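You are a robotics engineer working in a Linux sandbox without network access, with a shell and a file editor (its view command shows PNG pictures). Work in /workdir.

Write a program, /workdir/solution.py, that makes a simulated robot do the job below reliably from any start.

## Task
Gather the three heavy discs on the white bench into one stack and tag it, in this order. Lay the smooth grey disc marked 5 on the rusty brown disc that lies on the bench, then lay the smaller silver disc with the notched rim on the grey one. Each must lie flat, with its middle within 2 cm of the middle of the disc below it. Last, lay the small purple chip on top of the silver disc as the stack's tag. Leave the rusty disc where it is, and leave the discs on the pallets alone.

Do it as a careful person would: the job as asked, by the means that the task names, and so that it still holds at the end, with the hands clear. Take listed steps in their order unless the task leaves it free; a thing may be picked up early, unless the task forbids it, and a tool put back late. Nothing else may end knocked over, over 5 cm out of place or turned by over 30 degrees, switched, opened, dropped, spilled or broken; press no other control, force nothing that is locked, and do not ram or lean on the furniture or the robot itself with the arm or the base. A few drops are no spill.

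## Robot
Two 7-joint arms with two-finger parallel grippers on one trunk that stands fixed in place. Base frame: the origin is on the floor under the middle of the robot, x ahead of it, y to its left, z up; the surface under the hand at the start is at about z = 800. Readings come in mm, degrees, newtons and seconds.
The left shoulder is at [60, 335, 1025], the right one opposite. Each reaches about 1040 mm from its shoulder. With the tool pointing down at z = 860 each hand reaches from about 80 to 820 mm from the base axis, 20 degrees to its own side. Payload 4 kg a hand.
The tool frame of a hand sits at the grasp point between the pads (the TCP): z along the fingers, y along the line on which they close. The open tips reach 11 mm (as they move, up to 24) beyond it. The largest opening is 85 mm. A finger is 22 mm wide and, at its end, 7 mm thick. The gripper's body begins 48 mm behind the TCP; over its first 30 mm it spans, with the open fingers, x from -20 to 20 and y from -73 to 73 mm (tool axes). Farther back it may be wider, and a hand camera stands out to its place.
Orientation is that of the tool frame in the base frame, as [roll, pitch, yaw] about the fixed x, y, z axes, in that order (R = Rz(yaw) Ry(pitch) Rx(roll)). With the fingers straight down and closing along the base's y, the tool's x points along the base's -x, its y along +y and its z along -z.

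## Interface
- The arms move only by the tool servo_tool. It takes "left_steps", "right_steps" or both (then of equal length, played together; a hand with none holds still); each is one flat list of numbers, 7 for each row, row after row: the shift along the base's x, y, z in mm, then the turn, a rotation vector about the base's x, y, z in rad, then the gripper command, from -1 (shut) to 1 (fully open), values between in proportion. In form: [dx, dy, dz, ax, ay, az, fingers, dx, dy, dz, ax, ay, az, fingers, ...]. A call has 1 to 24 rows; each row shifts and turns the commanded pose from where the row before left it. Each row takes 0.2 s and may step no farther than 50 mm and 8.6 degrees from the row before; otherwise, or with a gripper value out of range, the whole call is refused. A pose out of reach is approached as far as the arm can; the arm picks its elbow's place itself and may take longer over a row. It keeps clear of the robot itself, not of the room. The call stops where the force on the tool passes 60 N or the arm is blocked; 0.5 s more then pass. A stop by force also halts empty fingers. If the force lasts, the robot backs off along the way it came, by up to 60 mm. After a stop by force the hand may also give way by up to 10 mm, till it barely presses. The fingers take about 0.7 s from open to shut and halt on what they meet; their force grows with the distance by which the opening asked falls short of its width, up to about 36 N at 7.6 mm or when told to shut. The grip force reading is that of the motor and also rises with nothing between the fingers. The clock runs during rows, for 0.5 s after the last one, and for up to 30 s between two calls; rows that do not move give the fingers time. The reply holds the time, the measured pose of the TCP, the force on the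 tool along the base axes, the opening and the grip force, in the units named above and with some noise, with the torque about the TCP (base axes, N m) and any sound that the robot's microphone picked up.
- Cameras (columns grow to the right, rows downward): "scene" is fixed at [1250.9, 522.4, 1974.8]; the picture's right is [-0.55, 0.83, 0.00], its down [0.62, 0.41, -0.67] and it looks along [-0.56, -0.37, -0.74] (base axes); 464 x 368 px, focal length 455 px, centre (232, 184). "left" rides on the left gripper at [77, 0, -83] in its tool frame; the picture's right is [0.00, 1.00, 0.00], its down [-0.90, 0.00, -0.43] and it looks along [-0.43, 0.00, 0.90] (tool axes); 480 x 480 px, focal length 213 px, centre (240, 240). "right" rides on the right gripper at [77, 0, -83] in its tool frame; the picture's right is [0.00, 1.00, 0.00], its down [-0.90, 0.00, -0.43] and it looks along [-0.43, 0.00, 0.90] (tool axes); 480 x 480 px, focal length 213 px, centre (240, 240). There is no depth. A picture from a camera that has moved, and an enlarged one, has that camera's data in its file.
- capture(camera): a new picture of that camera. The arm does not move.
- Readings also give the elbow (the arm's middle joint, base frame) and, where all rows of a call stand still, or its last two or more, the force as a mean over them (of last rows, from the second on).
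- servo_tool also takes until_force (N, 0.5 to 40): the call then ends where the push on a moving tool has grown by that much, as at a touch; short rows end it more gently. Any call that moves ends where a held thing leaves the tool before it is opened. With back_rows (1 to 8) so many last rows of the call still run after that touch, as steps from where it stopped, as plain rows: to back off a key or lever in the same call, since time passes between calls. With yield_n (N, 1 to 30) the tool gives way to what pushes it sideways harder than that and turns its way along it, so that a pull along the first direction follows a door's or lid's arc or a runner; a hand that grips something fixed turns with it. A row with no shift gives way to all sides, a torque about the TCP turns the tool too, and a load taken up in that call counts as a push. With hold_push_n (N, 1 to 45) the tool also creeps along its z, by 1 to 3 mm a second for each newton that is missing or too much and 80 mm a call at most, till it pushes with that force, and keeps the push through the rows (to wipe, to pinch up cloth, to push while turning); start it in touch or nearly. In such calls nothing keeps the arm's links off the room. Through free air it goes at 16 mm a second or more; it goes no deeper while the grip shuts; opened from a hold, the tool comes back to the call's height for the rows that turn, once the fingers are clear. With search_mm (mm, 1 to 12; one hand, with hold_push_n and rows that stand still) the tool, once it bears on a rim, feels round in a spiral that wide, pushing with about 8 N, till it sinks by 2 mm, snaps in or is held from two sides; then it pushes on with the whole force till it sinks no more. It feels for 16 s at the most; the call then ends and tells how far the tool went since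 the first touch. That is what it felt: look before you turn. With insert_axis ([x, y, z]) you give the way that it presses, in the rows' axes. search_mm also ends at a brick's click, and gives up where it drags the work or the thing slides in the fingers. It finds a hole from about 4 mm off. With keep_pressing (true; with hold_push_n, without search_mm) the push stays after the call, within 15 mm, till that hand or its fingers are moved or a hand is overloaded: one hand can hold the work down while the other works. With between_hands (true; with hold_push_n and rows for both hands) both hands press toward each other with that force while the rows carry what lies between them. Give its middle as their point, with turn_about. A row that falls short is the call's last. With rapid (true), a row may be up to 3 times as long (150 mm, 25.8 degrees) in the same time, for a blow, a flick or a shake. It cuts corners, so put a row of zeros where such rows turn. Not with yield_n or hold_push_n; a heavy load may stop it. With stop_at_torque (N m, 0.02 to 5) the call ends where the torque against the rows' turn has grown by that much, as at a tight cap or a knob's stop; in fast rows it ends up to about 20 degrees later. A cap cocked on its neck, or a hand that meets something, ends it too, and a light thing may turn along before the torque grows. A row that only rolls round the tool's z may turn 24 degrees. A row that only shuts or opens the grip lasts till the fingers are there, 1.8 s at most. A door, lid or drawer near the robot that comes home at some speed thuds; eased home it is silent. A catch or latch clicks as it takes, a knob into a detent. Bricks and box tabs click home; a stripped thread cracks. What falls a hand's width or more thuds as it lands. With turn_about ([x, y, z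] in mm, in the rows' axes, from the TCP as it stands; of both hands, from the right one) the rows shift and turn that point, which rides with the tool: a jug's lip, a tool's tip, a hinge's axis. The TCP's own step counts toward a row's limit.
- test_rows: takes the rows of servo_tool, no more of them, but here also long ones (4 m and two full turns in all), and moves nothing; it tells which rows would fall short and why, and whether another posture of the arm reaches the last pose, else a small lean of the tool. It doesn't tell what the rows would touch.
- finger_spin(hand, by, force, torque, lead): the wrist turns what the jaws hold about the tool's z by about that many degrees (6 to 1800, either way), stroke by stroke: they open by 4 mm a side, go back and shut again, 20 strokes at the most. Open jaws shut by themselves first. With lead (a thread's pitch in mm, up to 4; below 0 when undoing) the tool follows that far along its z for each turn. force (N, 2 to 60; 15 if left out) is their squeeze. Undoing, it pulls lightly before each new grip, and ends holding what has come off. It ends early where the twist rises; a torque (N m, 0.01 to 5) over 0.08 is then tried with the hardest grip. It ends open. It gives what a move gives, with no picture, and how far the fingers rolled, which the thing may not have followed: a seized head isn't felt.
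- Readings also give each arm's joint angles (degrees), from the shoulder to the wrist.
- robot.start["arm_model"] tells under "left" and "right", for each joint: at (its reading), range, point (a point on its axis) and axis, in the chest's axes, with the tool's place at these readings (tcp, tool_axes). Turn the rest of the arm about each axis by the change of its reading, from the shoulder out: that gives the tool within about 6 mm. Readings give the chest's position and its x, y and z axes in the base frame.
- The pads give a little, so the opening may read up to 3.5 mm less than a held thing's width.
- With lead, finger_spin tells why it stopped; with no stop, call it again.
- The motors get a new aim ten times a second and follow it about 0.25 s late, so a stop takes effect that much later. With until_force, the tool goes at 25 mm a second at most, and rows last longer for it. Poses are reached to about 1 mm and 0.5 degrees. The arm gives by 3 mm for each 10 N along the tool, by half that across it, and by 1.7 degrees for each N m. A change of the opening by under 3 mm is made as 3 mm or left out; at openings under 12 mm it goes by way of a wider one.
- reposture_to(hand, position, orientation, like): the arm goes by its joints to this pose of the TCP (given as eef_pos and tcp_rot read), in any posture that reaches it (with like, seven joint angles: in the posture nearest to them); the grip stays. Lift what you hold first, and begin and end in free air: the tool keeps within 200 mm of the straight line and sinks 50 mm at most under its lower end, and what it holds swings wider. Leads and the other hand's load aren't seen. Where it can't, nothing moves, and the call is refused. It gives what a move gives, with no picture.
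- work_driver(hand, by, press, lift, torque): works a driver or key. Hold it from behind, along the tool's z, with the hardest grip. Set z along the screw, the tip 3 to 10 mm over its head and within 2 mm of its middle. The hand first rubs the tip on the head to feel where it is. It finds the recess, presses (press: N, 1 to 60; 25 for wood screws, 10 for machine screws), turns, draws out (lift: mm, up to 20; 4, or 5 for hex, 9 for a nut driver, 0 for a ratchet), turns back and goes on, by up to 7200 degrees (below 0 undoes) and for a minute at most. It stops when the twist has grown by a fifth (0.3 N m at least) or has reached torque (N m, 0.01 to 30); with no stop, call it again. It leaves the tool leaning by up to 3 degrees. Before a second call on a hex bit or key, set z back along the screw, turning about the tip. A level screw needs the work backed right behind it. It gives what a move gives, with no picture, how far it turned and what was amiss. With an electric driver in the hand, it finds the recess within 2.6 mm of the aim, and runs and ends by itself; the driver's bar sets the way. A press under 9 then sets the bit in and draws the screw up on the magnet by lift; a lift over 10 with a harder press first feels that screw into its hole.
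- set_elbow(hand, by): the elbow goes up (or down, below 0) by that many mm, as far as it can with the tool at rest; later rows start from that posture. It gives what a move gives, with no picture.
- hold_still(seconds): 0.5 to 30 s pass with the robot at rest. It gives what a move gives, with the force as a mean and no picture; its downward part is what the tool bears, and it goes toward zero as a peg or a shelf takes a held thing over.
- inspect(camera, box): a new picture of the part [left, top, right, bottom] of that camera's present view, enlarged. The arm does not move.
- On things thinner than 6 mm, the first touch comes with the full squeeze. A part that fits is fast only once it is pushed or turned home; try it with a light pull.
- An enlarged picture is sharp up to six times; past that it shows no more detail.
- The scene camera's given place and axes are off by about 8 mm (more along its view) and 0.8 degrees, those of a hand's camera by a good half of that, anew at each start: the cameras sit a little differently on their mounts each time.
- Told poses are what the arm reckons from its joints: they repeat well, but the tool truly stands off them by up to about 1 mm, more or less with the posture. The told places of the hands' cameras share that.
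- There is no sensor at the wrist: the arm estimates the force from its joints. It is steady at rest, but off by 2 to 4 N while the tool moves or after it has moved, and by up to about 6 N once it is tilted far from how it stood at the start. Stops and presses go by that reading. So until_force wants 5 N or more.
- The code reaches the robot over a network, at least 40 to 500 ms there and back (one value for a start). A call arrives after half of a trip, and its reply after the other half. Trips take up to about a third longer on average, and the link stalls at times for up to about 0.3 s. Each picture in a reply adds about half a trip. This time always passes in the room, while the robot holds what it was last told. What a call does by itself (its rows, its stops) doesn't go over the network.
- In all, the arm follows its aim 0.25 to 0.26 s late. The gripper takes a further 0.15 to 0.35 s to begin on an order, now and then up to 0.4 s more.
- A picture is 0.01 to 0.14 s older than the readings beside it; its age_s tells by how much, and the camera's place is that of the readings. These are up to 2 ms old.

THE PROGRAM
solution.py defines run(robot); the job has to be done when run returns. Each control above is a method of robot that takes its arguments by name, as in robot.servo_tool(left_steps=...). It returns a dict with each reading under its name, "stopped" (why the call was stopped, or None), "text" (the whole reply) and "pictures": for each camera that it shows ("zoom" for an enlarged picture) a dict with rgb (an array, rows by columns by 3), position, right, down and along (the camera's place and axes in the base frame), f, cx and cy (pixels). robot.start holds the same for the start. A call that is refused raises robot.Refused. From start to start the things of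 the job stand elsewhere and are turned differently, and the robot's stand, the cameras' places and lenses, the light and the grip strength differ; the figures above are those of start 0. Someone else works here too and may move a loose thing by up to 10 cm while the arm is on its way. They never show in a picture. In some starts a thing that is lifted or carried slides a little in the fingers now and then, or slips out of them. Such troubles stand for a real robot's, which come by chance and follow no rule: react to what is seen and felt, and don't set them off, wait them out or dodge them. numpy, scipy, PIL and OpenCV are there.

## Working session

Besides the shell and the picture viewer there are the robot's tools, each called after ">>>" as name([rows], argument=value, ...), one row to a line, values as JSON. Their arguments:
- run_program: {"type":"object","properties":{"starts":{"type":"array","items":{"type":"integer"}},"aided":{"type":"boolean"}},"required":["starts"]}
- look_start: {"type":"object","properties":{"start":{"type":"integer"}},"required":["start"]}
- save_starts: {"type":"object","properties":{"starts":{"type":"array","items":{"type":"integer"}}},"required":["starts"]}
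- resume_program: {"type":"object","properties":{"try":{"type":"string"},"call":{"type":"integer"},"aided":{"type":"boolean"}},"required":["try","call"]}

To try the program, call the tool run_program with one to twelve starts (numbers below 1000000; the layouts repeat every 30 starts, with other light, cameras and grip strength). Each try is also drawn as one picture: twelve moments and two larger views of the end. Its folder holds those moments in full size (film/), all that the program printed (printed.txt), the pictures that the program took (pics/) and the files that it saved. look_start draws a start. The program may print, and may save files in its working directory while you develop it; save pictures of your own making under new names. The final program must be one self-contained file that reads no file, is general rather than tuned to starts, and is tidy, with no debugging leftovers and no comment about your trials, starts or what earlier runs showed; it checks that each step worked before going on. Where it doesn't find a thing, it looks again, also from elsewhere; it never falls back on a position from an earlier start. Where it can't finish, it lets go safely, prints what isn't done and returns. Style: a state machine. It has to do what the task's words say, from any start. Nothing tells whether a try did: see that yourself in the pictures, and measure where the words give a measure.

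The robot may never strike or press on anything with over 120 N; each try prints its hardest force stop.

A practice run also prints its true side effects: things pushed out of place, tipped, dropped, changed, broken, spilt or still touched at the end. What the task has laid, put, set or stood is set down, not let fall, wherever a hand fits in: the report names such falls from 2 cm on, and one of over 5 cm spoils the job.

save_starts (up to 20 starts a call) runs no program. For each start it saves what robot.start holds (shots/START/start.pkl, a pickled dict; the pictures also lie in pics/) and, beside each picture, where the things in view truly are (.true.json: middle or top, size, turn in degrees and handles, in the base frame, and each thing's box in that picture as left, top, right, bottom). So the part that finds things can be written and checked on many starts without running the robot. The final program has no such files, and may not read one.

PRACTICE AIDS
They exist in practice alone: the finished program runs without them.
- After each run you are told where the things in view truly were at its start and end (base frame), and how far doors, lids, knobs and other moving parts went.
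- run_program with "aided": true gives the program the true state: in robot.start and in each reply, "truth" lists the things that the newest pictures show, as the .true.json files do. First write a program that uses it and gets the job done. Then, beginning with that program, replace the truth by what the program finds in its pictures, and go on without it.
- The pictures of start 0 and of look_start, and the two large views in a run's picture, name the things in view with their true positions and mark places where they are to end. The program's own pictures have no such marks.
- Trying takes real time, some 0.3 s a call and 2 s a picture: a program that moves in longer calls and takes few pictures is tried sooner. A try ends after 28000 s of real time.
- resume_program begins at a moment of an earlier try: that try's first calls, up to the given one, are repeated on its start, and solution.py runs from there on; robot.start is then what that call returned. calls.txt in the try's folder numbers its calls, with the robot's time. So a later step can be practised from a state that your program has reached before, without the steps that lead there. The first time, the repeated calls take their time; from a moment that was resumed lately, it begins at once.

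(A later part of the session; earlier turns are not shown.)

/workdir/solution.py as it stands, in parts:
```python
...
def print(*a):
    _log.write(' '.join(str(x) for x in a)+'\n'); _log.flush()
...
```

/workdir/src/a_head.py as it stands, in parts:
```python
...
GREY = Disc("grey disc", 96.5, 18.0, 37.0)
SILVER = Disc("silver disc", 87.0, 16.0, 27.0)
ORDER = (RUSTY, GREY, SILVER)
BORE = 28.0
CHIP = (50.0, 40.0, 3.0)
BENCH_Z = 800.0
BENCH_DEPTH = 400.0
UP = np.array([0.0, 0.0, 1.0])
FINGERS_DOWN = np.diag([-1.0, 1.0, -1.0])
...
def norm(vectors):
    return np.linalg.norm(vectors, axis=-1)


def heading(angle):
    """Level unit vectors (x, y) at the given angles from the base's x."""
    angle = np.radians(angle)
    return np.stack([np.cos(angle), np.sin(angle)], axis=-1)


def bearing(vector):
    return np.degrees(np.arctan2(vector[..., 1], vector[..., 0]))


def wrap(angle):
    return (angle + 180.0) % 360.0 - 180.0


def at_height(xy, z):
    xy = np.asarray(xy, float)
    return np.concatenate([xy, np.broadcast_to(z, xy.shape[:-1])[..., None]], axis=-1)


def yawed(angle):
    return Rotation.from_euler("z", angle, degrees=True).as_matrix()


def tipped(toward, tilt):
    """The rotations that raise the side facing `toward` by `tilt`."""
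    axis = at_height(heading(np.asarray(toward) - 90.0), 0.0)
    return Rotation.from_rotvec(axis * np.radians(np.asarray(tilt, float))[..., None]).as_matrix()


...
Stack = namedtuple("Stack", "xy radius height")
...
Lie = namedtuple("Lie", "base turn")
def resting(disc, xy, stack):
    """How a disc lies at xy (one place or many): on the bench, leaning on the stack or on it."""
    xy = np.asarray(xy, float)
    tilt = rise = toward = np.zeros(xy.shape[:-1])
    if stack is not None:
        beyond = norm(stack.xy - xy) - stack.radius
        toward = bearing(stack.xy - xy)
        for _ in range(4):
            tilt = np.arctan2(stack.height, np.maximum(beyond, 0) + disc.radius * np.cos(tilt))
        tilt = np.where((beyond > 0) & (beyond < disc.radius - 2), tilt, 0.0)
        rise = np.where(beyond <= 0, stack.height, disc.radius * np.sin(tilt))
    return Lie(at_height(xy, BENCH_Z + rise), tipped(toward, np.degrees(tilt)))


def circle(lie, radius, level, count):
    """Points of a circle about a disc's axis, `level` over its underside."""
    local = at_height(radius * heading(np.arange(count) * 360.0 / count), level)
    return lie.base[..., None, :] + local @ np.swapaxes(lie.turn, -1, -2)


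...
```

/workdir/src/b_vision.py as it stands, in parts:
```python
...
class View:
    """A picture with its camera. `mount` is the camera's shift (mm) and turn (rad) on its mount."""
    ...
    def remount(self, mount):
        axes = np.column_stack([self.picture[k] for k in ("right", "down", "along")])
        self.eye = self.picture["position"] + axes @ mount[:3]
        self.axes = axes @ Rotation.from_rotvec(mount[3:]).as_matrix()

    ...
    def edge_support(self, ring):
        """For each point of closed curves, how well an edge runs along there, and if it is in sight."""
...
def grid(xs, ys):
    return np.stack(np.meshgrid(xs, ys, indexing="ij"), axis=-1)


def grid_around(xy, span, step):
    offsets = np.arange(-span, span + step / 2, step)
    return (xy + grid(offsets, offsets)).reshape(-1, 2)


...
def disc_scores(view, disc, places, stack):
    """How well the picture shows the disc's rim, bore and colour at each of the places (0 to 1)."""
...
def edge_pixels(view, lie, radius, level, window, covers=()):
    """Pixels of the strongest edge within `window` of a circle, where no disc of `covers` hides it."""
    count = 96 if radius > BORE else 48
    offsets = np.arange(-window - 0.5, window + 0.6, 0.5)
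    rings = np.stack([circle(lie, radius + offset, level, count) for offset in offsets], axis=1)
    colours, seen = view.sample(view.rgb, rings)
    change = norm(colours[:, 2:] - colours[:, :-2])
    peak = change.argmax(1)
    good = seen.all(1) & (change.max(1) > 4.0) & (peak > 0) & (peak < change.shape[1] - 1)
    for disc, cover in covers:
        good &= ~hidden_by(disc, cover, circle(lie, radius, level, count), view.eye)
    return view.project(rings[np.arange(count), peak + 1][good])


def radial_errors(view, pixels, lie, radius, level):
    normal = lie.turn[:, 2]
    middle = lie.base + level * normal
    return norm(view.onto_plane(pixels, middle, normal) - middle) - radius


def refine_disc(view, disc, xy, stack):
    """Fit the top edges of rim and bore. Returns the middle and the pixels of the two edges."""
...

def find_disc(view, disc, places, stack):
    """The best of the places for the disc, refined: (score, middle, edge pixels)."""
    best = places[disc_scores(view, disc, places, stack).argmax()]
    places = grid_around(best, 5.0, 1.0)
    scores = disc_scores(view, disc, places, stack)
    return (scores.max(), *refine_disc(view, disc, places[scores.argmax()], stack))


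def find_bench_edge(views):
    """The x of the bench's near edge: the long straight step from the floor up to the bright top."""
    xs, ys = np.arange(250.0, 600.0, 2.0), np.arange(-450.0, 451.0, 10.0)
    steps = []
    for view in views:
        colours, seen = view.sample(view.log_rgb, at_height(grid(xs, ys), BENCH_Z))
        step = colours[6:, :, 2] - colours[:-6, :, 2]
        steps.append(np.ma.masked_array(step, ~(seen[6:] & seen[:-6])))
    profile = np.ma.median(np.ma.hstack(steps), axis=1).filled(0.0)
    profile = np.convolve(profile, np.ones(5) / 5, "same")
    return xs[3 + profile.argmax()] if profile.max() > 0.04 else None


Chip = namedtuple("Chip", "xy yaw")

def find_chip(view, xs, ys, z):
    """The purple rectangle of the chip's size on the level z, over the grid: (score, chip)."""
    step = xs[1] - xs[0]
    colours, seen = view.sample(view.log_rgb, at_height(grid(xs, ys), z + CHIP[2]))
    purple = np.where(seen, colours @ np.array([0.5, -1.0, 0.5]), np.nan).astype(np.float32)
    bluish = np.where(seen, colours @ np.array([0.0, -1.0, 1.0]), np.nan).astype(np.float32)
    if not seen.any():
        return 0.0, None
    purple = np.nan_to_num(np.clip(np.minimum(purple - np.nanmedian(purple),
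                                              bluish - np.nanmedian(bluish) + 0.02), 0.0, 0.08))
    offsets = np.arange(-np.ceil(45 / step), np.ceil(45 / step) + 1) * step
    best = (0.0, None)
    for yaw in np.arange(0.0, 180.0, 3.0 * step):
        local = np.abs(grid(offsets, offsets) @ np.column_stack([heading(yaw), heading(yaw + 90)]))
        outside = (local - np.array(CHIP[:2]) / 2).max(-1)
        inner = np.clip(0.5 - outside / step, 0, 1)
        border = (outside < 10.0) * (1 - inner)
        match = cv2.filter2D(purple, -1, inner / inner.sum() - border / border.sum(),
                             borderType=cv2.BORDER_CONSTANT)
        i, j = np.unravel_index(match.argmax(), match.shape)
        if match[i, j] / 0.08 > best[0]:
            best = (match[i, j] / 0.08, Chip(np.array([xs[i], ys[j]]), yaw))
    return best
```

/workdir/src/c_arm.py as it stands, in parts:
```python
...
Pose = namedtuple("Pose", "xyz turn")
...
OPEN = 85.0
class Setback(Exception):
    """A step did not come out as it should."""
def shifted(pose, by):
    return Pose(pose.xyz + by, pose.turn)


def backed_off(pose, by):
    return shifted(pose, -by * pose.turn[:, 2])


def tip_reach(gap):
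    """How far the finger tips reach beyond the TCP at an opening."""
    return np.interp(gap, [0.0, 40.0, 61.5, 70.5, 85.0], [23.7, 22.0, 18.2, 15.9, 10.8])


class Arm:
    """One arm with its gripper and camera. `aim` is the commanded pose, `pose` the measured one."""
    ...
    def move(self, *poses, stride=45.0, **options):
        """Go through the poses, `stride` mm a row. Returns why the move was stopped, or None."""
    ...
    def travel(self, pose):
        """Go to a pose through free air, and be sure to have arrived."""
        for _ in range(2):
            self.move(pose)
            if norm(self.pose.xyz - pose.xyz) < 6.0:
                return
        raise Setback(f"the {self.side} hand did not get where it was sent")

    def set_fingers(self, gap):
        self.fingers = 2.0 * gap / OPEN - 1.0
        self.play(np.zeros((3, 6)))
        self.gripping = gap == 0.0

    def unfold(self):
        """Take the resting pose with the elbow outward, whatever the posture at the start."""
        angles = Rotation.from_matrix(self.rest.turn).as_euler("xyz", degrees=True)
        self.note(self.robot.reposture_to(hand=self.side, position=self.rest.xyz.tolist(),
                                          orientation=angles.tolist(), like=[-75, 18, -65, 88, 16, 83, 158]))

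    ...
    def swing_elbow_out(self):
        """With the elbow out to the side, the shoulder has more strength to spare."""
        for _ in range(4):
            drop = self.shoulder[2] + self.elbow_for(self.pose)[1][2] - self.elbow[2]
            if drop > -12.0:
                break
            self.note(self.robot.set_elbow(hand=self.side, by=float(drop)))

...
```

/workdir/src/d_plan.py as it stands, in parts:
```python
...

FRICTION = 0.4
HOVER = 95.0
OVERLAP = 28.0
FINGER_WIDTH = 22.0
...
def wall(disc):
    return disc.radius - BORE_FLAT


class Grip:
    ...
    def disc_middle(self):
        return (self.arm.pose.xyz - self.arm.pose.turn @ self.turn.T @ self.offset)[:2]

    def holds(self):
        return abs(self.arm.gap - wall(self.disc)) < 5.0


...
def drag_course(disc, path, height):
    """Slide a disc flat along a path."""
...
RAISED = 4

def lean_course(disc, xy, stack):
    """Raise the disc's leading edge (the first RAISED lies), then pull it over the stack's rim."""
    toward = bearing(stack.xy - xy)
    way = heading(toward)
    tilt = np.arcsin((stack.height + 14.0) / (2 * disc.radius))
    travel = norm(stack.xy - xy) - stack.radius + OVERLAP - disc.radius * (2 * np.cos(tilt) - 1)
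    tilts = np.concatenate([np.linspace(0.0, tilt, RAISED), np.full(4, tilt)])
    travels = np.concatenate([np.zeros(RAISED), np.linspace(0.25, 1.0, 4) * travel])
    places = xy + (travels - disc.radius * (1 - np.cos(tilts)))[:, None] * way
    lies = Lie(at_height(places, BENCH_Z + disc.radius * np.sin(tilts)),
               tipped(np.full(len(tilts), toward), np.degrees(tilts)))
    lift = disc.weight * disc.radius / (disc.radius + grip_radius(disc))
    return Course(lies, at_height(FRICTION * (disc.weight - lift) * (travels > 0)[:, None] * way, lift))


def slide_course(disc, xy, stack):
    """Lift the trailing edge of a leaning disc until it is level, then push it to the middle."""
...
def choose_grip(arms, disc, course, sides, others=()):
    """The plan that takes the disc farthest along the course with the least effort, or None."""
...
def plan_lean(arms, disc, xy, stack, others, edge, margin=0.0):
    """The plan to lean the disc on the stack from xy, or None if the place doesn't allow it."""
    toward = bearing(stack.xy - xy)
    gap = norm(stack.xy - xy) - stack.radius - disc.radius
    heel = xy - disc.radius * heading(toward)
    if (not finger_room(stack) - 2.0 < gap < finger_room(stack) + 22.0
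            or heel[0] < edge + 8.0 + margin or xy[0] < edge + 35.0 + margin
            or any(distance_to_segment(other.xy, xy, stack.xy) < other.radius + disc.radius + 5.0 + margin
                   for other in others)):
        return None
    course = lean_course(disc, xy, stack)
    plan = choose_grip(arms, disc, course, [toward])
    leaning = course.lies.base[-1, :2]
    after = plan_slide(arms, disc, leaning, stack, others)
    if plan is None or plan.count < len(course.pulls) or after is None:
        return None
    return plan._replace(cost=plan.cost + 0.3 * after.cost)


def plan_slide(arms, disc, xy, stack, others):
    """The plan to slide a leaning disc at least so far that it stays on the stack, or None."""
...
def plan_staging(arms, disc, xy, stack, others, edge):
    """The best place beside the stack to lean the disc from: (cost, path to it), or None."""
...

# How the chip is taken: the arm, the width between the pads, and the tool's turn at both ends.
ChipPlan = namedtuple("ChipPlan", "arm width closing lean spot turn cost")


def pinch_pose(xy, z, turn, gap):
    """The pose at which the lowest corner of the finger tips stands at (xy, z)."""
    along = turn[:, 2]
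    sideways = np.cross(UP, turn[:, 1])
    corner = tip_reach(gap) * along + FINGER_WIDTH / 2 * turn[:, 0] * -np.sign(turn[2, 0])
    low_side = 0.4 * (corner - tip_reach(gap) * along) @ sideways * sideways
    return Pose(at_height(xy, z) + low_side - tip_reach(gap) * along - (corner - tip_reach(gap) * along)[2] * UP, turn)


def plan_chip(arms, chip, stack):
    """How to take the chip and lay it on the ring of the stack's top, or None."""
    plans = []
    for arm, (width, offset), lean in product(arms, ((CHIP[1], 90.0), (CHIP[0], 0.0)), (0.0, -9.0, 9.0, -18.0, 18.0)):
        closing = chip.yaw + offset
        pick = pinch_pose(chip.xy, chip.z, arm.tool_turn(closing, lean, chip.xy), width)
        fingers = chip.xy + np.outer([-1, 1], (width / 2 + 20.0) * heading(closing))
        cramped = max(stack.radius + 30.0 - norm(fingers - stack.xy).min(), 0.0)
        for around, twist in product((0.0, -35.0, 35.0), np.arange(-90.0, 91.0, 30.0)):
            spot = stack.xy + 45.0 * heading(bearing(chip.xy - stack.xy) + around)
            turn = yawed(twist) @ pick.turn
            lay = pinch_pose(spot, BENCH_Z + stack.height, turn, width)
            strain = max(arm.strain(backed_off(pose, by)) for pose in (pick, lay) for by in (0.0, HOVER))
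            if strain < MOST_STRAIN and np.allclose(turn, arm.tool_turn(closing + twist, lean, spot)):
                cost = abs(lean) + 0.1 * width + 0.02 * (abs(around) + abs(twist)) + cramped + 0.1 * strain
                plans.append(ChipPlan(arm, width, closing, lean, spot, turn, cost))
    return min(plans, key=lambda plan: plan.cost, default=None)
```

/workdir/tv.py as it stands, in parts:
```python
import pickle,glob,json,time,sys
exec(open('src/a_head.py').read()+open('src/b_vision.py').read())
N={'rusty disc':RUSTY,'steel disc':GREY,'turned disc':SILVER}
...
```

```bash
cd /workdir; python3 - <<'E'
s=open('src/d_plan.py').read()
i=s.index('def pinch_pose('); j=s.index('def plan_chip(')
s=s[:i]+'''def pinch_pose(xy, z, turn, gap):
    """The pose at which the finger tips stand about xy, with their lowest corner at the height z."""
    tips = at_height(xy, z + FINGER_WIDTH / 2 * abs(turn[2, 0]))
    return Pose(tips - tip_reach(gap) * turn[:, 2], turn)


'''+s[j:]
s=s.replace('''# How the chip is taken: the arm, the width between the pads, and the tool's turn at both ends.
ChipPlan = namedtuple("ChipPlan", "arm width closing lean spot turn cost")''','''# The arm for the chip, the width between its pads, the tool's turn at both ends, and where to lay it.
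ChipPlan = namedtuple("ChipPlan", "arm width pick_turn lay_turn spot cost")''').replace("ChipPlan(arm, width, closing, lean, spot, turn, cost)","ChipPlan(arm, width, pick.turn, turn, spot, cost)")
open('src/d_plan.py','w').write(s)

s=open('src/b_vision.py').read()
s=s.replace('Chip = namedtuple("Chip", "xy yaw")','Chip = namedtuple("Chip", "xy z yaw")').replace("Chip(np.array([xs[i], ys[j]]), yaw)","Chip(np.array([xs[i], ys[j]]), z, yaw)")
s=s.replace("count = 96 if radius > BORE else 48","count = 96 if radius > 2 * BORE else 48")
i=s.index('def find_disc('); j=s.index('def find_bench_edge(')
s=s[:i]+'''# A disc in a picture: how well it matches, its middle, and the pixels of its rim and its bore.
Sighting = namedtuple("Sighting", "score xy edges")


def best_place(view, disc, places, stack):
    places = grid_around(places[disc_scores(view, disc, places, stack).argmax()], 5.0, 1.0)
    scores = disc_scores(view, disc, places, stack)
    return scores.max(), places[scores.argmax()]


def find_disc(view, disc, places, stack):
    """The disc at the best of the places that the other bare disc doesn't suit better, or None."""
    rival = {GREY: SILVER, SILVER: GREY}.get(disc)
    while len(places):
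        score, xy = best_place(view, disc, places, stack)
        if score < 0.33:
            return None
        on_bench = resting(disc, xy, stack).base[2] == BENCH_Z
        if not (rival and on_bench and best_place(view, rival, grid_around(xy, 9.0, 3.0), None)[0] > score):
            return Sighting(score, *refine_disc(view, disc, xy, stack))
        places = places[norm(places - xy) > 60.0]
    return None


def fit_mount(views, sightings, disc, stack):
    """The camera's error on its mount under which all sightings agree, and their scatter then (mm)."""
    radii = np.array([disc.radius, BORE])
    xy = np.mean([sighting.xy for sighting in sightings], axis=0)

    def misses(trial):
        lie = resting(disc, xy + trial[6:8], stack)
        for view in views:
            view.remount(trial[:6])
        return np.concatenate([radial_errors(view, pixels, lie, radius, disc.height)
                               for view, sighting in zip(views, sightings)
                               for pixels, radius in zip(sighting.edges, radii + trial[8:])])

    spread = np.array([5.0, 5.0, 5.0, 0.008, 0.008, 0.008, 20.0, 20.0, 0.7, 0.7])
    fit = least_squares(lambda trial: np.concatenate([misses(trial), 2.0 * trial / spread]),
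                        np.zeros(10), x_scale=spread, loss="soft_l1", f_scale=1.0).x
    return fit[:6], np.percentile(np.abs(misses(fit)), 70)


'''+s[j:]
open('src/b_vision.py','w').write(s)
E
cat > src/e_job.py <<'E'


# ---------------------------------------------------------------- the job

LOOKOUTS = ((490.0, 300.0), (520.0, 90.0), (520.0, 500.0), (420.0, 200.0))
CENTRED = 6.0
MOST_TRIES = 9


class Job:
    """The state machine. Each state is a method that returns the next one, or None at the end."""

    def __init__(self, robot):
        self.arms = (Arm(robot, "left"), Arm(robot, "right"))
        self.calibrated = []
        self.edge = None
        self.places = {}
        self.chip = None
        self.stacked = 1
        self.tagged = False
        self.chip_plan = None

    # -- what is known

    @property
    def disc(self):
        """The disc that is to go on the stack next."""
        return ORDER[self.stacked]

    def stack_of(self, count):
        top = ORDER[count - 1]
        return Stack(self.places[top], top.radius, sum(disc.height for disc in ORDER[:count]))

    def stack_for(self, disc):
        """The stack that a disc belongs on, if that is there yet."""
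        index = ORDER.index(disc)
        return self.stack_of(index) if 0 < index <= self.stacked else None

    def loose_things(self):
        things = [Stack(self.places[disc], disc.radius, disc.height) for disc in ORDER[self.stacked + 1:]]
        return things + [Stack(self.chip.xy, norm(np.array(CHIP[:2])) / 2, CHIP[2])]

    # -- looking

    def search_disc(self, view, disc, places):
        """Look for a disc among the places. A bare stack looks much like a stack with it on top."""
        stack = self.stack_for(disc)
        on_top = norm(places - stack.xy) < 35.0 if stack else np.zeros(len(places), bool)
        return find_disc(view, disc, places[~on_top], stack) or find_disc(view, disc, places[on_top], stack)

    def track_disc(self, view, disc):
        """Look for a disc where it should be, then farther around. Returns its sighting or None."""
        sighting = find_disc(view, disc, grid_around(self.places[disc], 12.0, 3.0), self.stack_for(disc))
        if sighting is None or sighting.score < 0.5:
            wider = self.search_disc(view, disc, grid_around(self.places[disc], 132.0, 4.0))
            sighting = max(filter(None, (sighting, wider)), key=lambda found: found.score, default=None)
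        if sighting:
            self.places[disc] = sighting.xy
        return sighting

    def search_chip(self, view, xs, ys):
        """Look for the chip on the bench and, once the stack is complete, on its top."""
        score, chip = find_chip(view, xs, ys, BENCH_Z)
        if self.stacked == len(ORDER):
            top = self.stack_of(self.stacked)
            around = np.arange(-top.radius - 45.0, top.radius + 45.0, 2.0)
            top_score, on_top = find_chip(view, top.xy[0] + around, top.xy[1] + around, BENCH_Z + top.height)
            if top_score > 0.45 and norm(on_top.xy - top.xy) < top.radius:
                score, chip = top_score, on_top
        if score < 0.45:
            return None
        around = np.arange(-60.0, 60.0)
        return find_chip(view, chip.xy[0] + around, chip.xy[1] + around, chip.z)[1]

    def inspect_chip(self, arm):
        around = np.arange(-160.0, 160.0, 2.0)
        chip = self.search_chip(arm.look(), self.chip.xy[0] + around, self.chip.xy[1] + around)
        if chip is None:
            raise Setback("the chip is not where it was")
        self.chip = chip

    def inspect_discs(self, arm):
        """Measure the disc in work anew, and the stack and the loose disc if they are in plain view."""
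        view = arm.look()
        if not self.track_disc(view, self.disc):
            raise Setback(f"the {self.disc.name} is not where it was")
        for other in ORDER[self.stacked - 1:]:
            lie = resting(other, self.places[other], self.stack_for(other))
            in_view = view.edge_support(circle(lie, other.radius, other.height, 24))[1].mean() > 0.6
            if other is not self.disc and in_view and norm(self.places[other] - self.places[self.disc]) > 130.0:
                if not self.track_disc(view, other):
                    raise Setback(f"the {other.name} is not where it was")

    # -- handling

    def bring(self, arm, pose):
        """Send an empty, open hand to a pose, with the other one out of its way."""
        for other in self.arms:
            if other is not arm and norm(other.pose.xyz - other.rest.xyz) > 10.0:
                other.travel(other.rest)
        arm.travel(pose)

    def take(self, plan):
        """Look from above and pinch the disc. Returns False if things have moved and the plan is stale."""
        if plan is None:
            raise Setback(f"no grip on the {self.disc.name} is within reach")
        grip, arm, disc = plan.grip, plan.grip.arm, self.disc

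        def pose():
            return grip.pose(resting(disc, self.places[disc], self.stack_for(disc)))

        self.bring(arm, backed_off(pose(), HOVER))
        arm.swing_elbow_out()
        before = dict(self.places)
        self.inspect_discs(arm)
        if any(norm(self.places[other] - before[other]) > 9.0 for other in before):
            return False
        arm.set_fingers(min(wall(disc) + 15.0, OPEN))
        if arm.move(backed_off(pose(), 32.0)) or arm.move(pose(), stride=5.0, until_force=10.0):
            raise Setback(f"the fingers met something on their way down to the {disc.name}")
        arm.set_fingers(0.0)
        if not grip.holds():
            raise Setback(f"the fingers did not close on the wall of the {disc.name}")
        return True

    def follow(self, grip, course, part, stride):
        """Take the held disc through a part of its course, making up for the arm's give."""
        poses = grip.pose(Lie(course.lies.base[part], course.lies.turn[part]))
        aims = poses.xyz + course.pulls[part] * GIVE
        if grip.arm.move(*map(Pose, aims, poses.turn), stride=stride) or not grip.holds():
            return False
        miss = poses.xyz[-1] - grip.arm.pose.xyz
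        if 2.0 < norm(miss) < 15.0 and grip.arm.move(shifted(grip.arm.aim, miss), stride=stride):
            return False
        return grip.holds() and norm(poses.xyz[-1] - grip.arm.pose.xyz) < 7.0

    def set_down(self, grip):
        """Ease the held disc onto what is below it, let go and look at the outcome."""
        arm, disc = grip.arm, self.disc
        self.places[disc] = grip.disc_middle()
        if grip.holds():
            arm.move(grip.pose(resting(disc, self.places[disc], self.stack_for(disc))), stride=6.0)
            arm.set_fingers(min(wall(disc) + 15.0, OPEN))
        self.withdraw(arm)
        self.inspect_discs(arm)
        return self.choose_step

    def withdraw(self, arm):
        """Back the hand straight off to where it can look, and open it."""
        arm.gripping = False
        arm.move(backed_off(arm.pose, HOVER), stride=25.0)
        arm.set_fingers(OPEN)

    def touch_down(self, arm, pose):
        """Lower the hand until it touches near the pose. Returns how much higher that was, or None."""
        arm.move(shifted(pose, 8.0 * UP), stride=20.0)
        if arm.move(shifted(pose, -8.0 * UP), stride=2.0, until_force=6.0):
            return arm.pose.xyz[2] - pose.xyz[2]
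        return None

    # -- states

    def prepare(self):
        for arm in self.arms:
            arm.unfold()
        return self.survey

    def survey(self):
        """Find the bench's edge, the discs that aren't covered and the chip, from several places if need be."""
        missing, views = [*ORDER[self.stacked - 1:], CHIP], []
        for x, y in LOOKOUTS:
            for arm in self.arms:
                self.bring(arm, Pose(np.array([x, y * arm.outward, 1150.0]), tipped(0.0, 15.0) @ FINGERS_DOWN))
                views.append(arm.look())
            self.edge = self.edge or find_bench_edge(views)
            if self.edge is None:
                continue
            xs, ys = np.arange(self.edge, self.edge + BENCH_DEPTH + 20.0, 4.0), np.arange(-680.0, 760.0, 4.0)
            for thing in list(missing):
                if thing is CHIP:
                    found = next(filter(None, (self.search_chip(view, xs, ys) for view in views)), None)
                    self.chip = found or self.chip
                else:
                    sightings = [self.search_disc(view, thing, grid(xs, ys).reshape(-1, 2)) for view in views]
                    found = max(filter(None, sightings), key=lambda sighting: sighting.score, default=None)
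                    if found:
                        self.places[thing] = found.xy
                if found:
                    missing.remove(thing)
            if not missing:
                return self.calibrate
        raise Setback("not all things were found")

    def calibrate(self):
        """Measure how each hand camera sits, from views of one disc with the hand turned differently."""
        for arm in self.arms:
            if arm in self.calibrated:
                continue
            disc = min(ORDER[self.stacked - 1:], key=lambda disc: norm(self.places[disc] - arm.shoulder[:2]))
            views, sightings = [], []
            for twist, height in ((0.0, 1020.0), (0.0, 935.0), (85.0, 935.0), (170.0, 935.0)):
                away = self.places[disc] - arm.shoulder[:2]
                xy = arm.shoulder[:2] + min(norm(away) - 40.0, 620.0) * heading(bearing(away))
                self.bring(arm, Pose(at_height(xy, height), yawed(bearing(away) + twist * arm.outward) @ FINGERS_DOWN))
                views.append(arm.look())
                sightings.append(self.track_disc(views[-1], disc))
                if sightings[-1] is None:
                    raise Setback(f"the {disc.name} is not where it was")
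            mount, scatter = fit_mount(views, sightings, disc, self.stack_for(disc))
            if scatter > 1.5:
                return self.calibrate
            arm.mount = mount
            self.calibrated.append(arm)
            self.track_disc(views[1], disc)
        return self.choose_step

    def choose_step(self):
        if self.stacked == len(ORDER):
            return self.check_chip
        stack = self.stack_of(self.stacked)
        distance = norm(self.places[self.disc] - stack.xy)
        if distance < CENTRED:
            self.stacked += 1
            return self.choose_step
        if distance < stack.radius:
            return self.centre
        return self.slide if distance < stack.radius + self.disc.radius - 5.0 else self.stage

    def stage(self):
        """Drag the disc toward the best place beside the stack, unless it lies well enough."""
        disc, stack, others = self.disc, self.stack_of(self.stacked), self.loose_things()
        here = plan_lean(self.arms, disc, self.places[disc], stack, others, self.edge)
        best = plan_staging(self.arms, disc, self.places[disc], stack, others, self.edge)
        if here and (best is None or here.cost < best[0] + 0.8):
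            return self.lean
        if best is None:
            raise Setback(f"there is no place to lift the {disc.name} from")
        return self.drag(best[1][1:], 0.0, [stack, *others])

    def lean(self):
        """Raise the disc's leading edge and rest it on the stack."""
        disc = self.disc
        plan = plan_lean(self.arms, disc, self.places[disc], self.stack_of(self.stacked), self.loose_things(), self.edge)
        if not self.take(plan):
            return self.choose_step
        course = lean_course(disc, self.places[disc], self.stack_of(self.stacked), plan.grip.side)
        if self.follow(plan.grip, course, slice(RAISED), 6.0):
            self.follow(plan.grip, course, slice(RAISED, None), 8.0)
        return self.set_down(plan.grip)

    def slide(self):
        """Lift the leaning disc's trailing edge and push it onto the stack."""
        disc = self.disc
        plan = plan_slide(self.arms, disc, self.places[disc], self.stack_of(self.stacked), self.loose_things())
        if not self.take(plan):
            return self.choose_step
        course = slide_course(disc, self.places[disc], self.stack_of(self.stacked))
        if self.follow(plan.grip, course, slice(2), 5.0):
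            self.follow(plan.grip, course, slice(2, plan.count + (plan.cost >= 0)), 8.0)
        return self.set_down(plan.grip)

    def centre(self):
        """Bring the disc that lies on the stack to its middle."""
        stack = self.stack_of(self.stacked)
        return self.drag([stack.xy], stack.height, [])

    def drag(self, waypoints, height, others):
        disc = self.disc
        course = drag_course(disc, np.vstack([self.places[disc], waypoints]), height)
        plan = choose_grip(self.arms, disc, course, np.arange(0.0, 360.0, 15.0), others)
        if not self.take(plan):
            return self.choose_step
        course = course._replace(lies=Lie(course.lies.base.copy(), course.lies.turn))
        course.lies.base[0, :2] = self.places[disc]
        self.follow(plan.grip, course, slice(plan.count), 16.0)
        return self.set_down(plan.grip)

    def check_chip(self):
        top = self.stack_of(self.stacked)
        self.tagged = self.chip.z > BENCH_Z and BORE + 4.0 < norm(self.chip.xy - top.xy) < top.radius - 15.0
        return None if self.tagged else self.pick_chip

    def pick_chip(self):
        """Pinch the chip by its edges, with the finger tips just clear of what it lies on."""
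        for _ in range(3):
            plan = plan_chip(self.arms, self.chip, self.stack_of(self.stacked))
            if plan is None:
                raise Setback("the chip is out of reach")
            hover = backed_off(pinch_pose(self.chip.xy, self.chip.z, plan.pick_turn, OPEN), HOVER)
            before = self.chip
            self.bring(plan.arm, hover)
            self.inspect_chip(plan.arm)
            if norm(self.chip.xy - before.xy) < 15.0:
                break
        plan = plan_chip([plan.arm], self.chip, self.stack_of(self.stacked))
        if plan is None:
            raise Setback("the chip is out of reach")
        arm, opening = plan.arm, plan.width + 18.0
        arm.set_fingers(opening)
        pose = pinch_pose(self.chip.xy, self.chip.z, plan.pick_turn, opening)
        arm.travel(backed_off(pose, 60.0))
        level = self.touch_down(arm, pose)
        if level is None or abs(level) > 2.5:
            raise Setback("the fingers did not come down beside the chip")
        arm.move(pinch_pose(self.chip.xy, self.chip.z + level + 0.4, plan.pick_turn, plan.width))
        arm.set_fingers(0.0)
        if abs(arm.gap - plan.width) > 5.0:
            raise Setback("the fingers did not close on the chip")
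        self.chip_plan = plan
        return self.lay_chip

    def lay_chip(self):
        """Carry the chip low to the stack, rise there, and set it down on the ring."""
        plan, top = self.chip_plan, self.stack_of(self.stacked)
        arm, level = plan.arm, BENCH_Z + top.height
        away = self.chip.xy - top.xy
        beside = top.xy + min(norm(away), top.radius + 80.0) * heading(bearing(away))
        way = ((self.chip.xy, self.chip.z + 12.0, plan.pick_turn), (beside, self.chip.z + 12.0, plan.pick_turn),
               (beside, level + 10.0, plan.pick_turn), (plan.spot, level + 10.0, plan.lay_turn))
        stopped = arm.move(*(pinch_pose(*point, plan.width) for point in way), stride=20.0)
        if stopped or abs(arm.gap - plan.width) > 5.0:
            raise Setback("the chip slipped out")
        if self.touch_down(arm, pinch_pose(plan.spot, level, plan.lay_turn, plan.width)) is None:
            raise Setback("the top of the stack is not where it should be")
        arm.move(shifted(arm.pose, 0.3 * UP))
        arm.set_fingers(plan.width + 14.0)
        self.withdraw(arm)
        self.inspect_chip(arm)
        return self.check_chip

    def recover(self):
        """Let go of whatever a low hand holds, back off and look at everything anew."""
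        for arm in self.arms:
            if arm.pose.xyz[2] < BENCH_Z + HOVER:
                if arm.gap > 10.0:
                    arm.set_fingers(min(arm.gap + 14.0, OPEN))
                self.withdraw(arm)
        return self.survey

    def finish(self):
        self.recover()
        for arm in self.arms:
            arm.move(arm.rest)
        left = [f"laying the {disc.name} on the stack" for disc in ORDER[self.stacked:]]
        left += [] if self.tagged else ["tagging the stack with the chip"]
        print("Not done: " + ", ".join(left) + "." if left else "The discs are stacked and tagged.")


def run(robot):
    job = Job(robot)
    tries = Counter()
    state = job.prepare
    while state is not None:
        tries[state.__name__, job.stacked] += 1
        if state != job.choose_step and tries[state.__name__, job.stacked] > MOST_TRIES:
            break
        try:
            state = state()
        except (Setback, robot.Refused) as setback:
            print(f"Setback: {setback}.")
            state = job.recover
    job.finish()
E
python3 - <<'E'
s=open('/workdir/src/d_plan.py').read()
s=s.replace('''def lean_course(disc, xy, stack):''','''def lean_course(disc, xy, stack, toward):''').replace('''rim."""
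    toward = bearing(stack.xy - xy)
    way = heading(toward)''','''rim."""
    way = heading(toward)''').replace("course = lean_course(disc, xy, stack)","course = lean_course(disc, xy, stack, toward)")
s=s.replace("FRICTION = 0.4\n","FRICTION = 0.4\nGIVE = np.array([0.45, 0.45, 0.27])\n")
open('/workdir/src/d_plan.py','w').write(s)
s=open('/workdir/src/e_job.py').read()
s=s.replace("slice(2, plan.count + (plan.cost >= 0))","slice(2, plan.count + 1)")
open('/workdir/src/e_job.py','w').write(s)
E
cat > src/z_debug.py <<'E'


# ================= debug harness
import pickle as _pk, time as _tm, traceback as _tb
_log=open('log.txt','w')
def L(*a): _log.write(' '.join(str(x) for x in a)+'\n'); _log.flush()
_f=lambda v,n=0:','.join('%.*f'%(n,x) for x in np.ravel(v))
_NAMES={'rusty disc':'rusty disc','grey disc':'steel disc','silver disc':'turned disc'}
_T={}; _VIEWS=[]; _last={}
def _truth(r):
    for t in r.get('truth') or []:
        if t['centre'][0]<900: _T[t['name']]=t
_note=Arm.note
def note(s,reply):
    _last['r']=reply; aim=getattr(s,'aim',None); r=_note(s,reply)
    if aim is not None and (s.gripping or r or s.pose.xyz[2]<890):
        L('      %s t%.0f p %s e %s er %s F %s T %s g %.1f/%.0f q %s'%(s.side[0],reply['t'],_f(s.pose.xyz,1),_f(s.pose.xyz-aim.xyz,1),_f(Rotation.from_matrix(s.pose.turn@aim.turn.T).as_rotvec(degrees=True),1),_f(s.force),_f(reply[s.side+'_torque'],1),s.gap,reply[s.side+'_finger_force'],_f(reply[s.side+'_joint angles'])),(r or '')[:110])
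        if PEEK and s.gripping:
            _truth(s.robot.capture(camera='scene')); L('         truth',*['%s %s t%s'%(k[:3],_f(t['centre']),t['tilt']) for k,t in _T.items()])
    return r
Arm.note=note
def look(s):
    r=s.robot.capture(camera=s.side); _truth(r); v=View(r['pictures'][s.side],s.mount)
    _VIEWS.append(dict(pic=r['pictures'][s.side],side=s.side,mount=s.mount,truth=dict(_T),state=_last.get('s')))
    L('    look',len(_VIEWS)-1,s.side,_f(s.pose.xyz),'q',_f(_last['r'][s.side+'_joint angles']),*['| %s %s t%s'%(k[:3],_f(t['centre']),t['tilt']) for k,t in _T.items()]); return v
Arm.look=look
_track=Job.track_disc
def track_disc(s,view,disc):
    r=_track(s,view,disc); t=_T.get(_NAMES[disc.name])
    if r:
        lie=resting(disc,r.xy,s.stack_for(disc)); c=lie.base+lie.turn[:,2]*disc.height/2
        L('      saw',disc.name[:4],'%.2f'%r.score,_f(r.xy),'err',t and _f(c-t['centre'],1))
    else: L('      MISS',disc.name)
    return r
Job.track_disc=track_disc
_sc=Job.search_chip
def search_chip(s,*a):
    r=_sc(s,*a); t=_T.get('plastic chip')
    L('      chip',r and (_f(r.xy),r.z,r.yaw,t and (_f(r.xy-t['centre'][:2]),round(float(wrap(2*(r.yaw-t['yaw']))/2))))); return r
Job.search_chip=search_chip
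_fm=fit_mount
def fit_mount(*a):
    m,sc=_fm(*a); L('      mount',_f(m[:3],1),_f(np.degrees(m[3:]),2),'scatter %.2f'%sc); return m,sc
_take=Job.take
def take(s,plan):
    if plan: L('    plan',plan.grip.arm.side,'side %.0f lean %.0f'%(plan.grip.side,np.degrees(np.arcsin(norm(plan.grip.turn[:2,2])))),plan.count,'%.1f'%plan.cost)
    return _take(s,plan)
Job.take=take
def _wrap(name):
    fn=getattr(Job,name)
    def w(s):
        _last['s']=name; L(name.upper(),s.stacked,'t%.0f'%_last['r']['t'],*['%s %s'%(d.name[:4],_f(p)) for d,p in s.places.items()])
        try: return fn(s)
        except Exception as e:
            L('  !!',repr(e)[:300])
            if not isinstance(e,Setback): L(_tb.format_exc())
            raise
    w.__name__=name; setattr(Job,name,w)
for _n in 'survey calibrate stage lean slide centre pick_chip lay_chip recover finish'.split(): _wrap(_n)
_run=run
def run(robot):
    _truth(robot.start)
    try: _run(robot)
    finally: _pk.dump(_VIEWS,open('views.pkl','wb'))
E
cat > build.sh <<'E'
#!/bin/bash
cd /workdir
cat src/a_head.py src/b_vision.py src/c_arm.py src/d_plan.py src/e_job.py > final.py
if [ "$1" = final ]; then cp final.py solution.py; else (cat final.py src/z_debug.py; echo "PEEK=${1:-0}") > solution.py; fi
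python3 -c "import ast;ast.parse(open('solution.py').read())" && wc -l final.py
E
chmod +x build.sh; ./build.sh 1
```

```text
1033 final.py
```

>>> run_program(starts=[0], aided=true)

```text
start 0: the program crashed; ended at 9 s after 4 calls; force stops 0; side effects: none; picture: runs/011_start0/film.png
truly, at the start (base frame, mm): steel disc middle [669.0, -243.0, 809.0], turned -83.0 degrees; rusty disc middle [600.0, 65.0, 809.0], turned 117.0 degrees; turned disc middle [650.0, -488.0, 808.0], turned 95.0 degrees; plastic chip middle [476.0, 447.0, 801.0], turned 13.0 degrees
truly, at the end (base frame, mm): steel disc middle [669.0, -243.0, 809.0], turned -83.0 degrees; rusty disc middle [600.0, 65.0, 809.0], turned 117.0 degrees; turned disc middle [650.0, -488.0, 808.0], turned 95.0 degrees; plastic chip middle [476.0, 447.0, 801.0], turned 13.0 degrees; lot card middle [480.0, -730.0, 800.0], its own corners [[439.0, -669.0, 800.0], [445.0, -795.0, 800.0], [521.0, -791.0, 800.0], [515.0, -665.0, 801.0]], 100% lying open; ink pad middle [600.0, -740.0, 808.0], turned 0.0 degrees; demagnetiser switch middle [710.0, -711.0, 839.0], turned to 8.0 degrees (shut 8.0, open -8.0)
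truly, parts that move: demagnetiser switch turns from 8 (shut) to -8 (open) degrees: 8 at the start, 8 to 8 on the way, 8 at the end
Traceback (most recent call last):
  File "solution.py", line 1096, in run
    try: _run(robot)
         ~~~~^^^^^^^
  File "solution.py", line 1029, in run
    state = state()
  File "solution.py", line 1086, in w
    try: return fn(s)
                ~~^^^
  File "solution.py", line 845, in survey
    views.append(arm.look())
                 ~~~~~~~~^^
  File "solution.py", line 1058, in look
    L('    look',len(_VIEWS)-1,s.side,_f(s.pose.xyz),'q',_f(_last['r'][s.side+'_joint angles']),*['| %s %s t%s'%(k[:3],_f(t['centre']),t['tilt']) for k,t in _T.items()]); return v
                                                                                                                                       ~^^^^^^^^
KeyError: 'tilt'
```

```bash
cd /workdir; sed -i "s/if t\['centre'\]\[0\]<900: _T/if t['centre'][0]<900 and t['name'] in (*_NAMES.values(),'plastic chip'): t.setdefault('tilt',0); _T/" src/z_debug.py; ./build.sh 1
```

```text
1033 final.py
```

>>> run_program(starts=[0], aided=true)

```text
start 0: the program ran to its end; ended at 354 s after 222 calls; force stops 0; side effects: none; picture: runs/012_start0/film.png
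truly, at the start (base frame, mm): steel disc middle [669.0, -243.0, 809.0], turned -83.0 degrees; rusty disc middle [600.0, 65.0, 809.0], turned 117.0 degrees; turned disc middle [650.0, -488.0, 808.0], turned 95.0 degrees; plastic chip middle [476.0, 447.0, 801.0], turned 13.0 degrees
truly, at the end (base frame, mm): steel disc middle [603.0, 65.0, 828.0], turned -87.0 degrees; rusty disc middle [601.0, 66.0, 809.0], turned 117.0 degrees; turned disc middle [605.0, 68.0, 845.0], turned 98.0 degrees; plastic chip middle [599.0, 112.0, 854.0], turned 12.0 degrees; bore plug middle [530.0, 640.0, 857.0], turned -90.0 degrees; lot card middle [480.0, -730.0, 800.0], its own corners [[439.0, -669.0, 800.0], [445.0, -795.0, 800.0], [521.0, -791.0, 800.0], [515.0, -665.0, 801.0]], 100% lying open; brush pot middle [520.0, 770.0, 855.0], turned -90.0 degrees; ink pad middle [600.0, -740.0, 808.0], turned 0.0 degrees; demagnetiser switch middle [710.0, -711.0, 839.0], turned to 8.0 degrees (shut 8.0, open -8.0)
truly, parts that move: magnet knob turns from -55 (shut) to 55 (open) degrees: -55 at the start, -55 to -55 on the way, -55 at the end; demagnetiser switch turns from 8 (shut) to -8 (open) degrees: 8 at the start, 8 to 8 on the way, 8 at the end; demagnetiser start key slides from 0 (shut) to 4 (open) mm: -0 at the start, -0 to -0 on the way, -0 at the end
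Setback: the fingers did not close on the chip.
Setback: the chip slipped out.
The discs are stacked and tagged.
```

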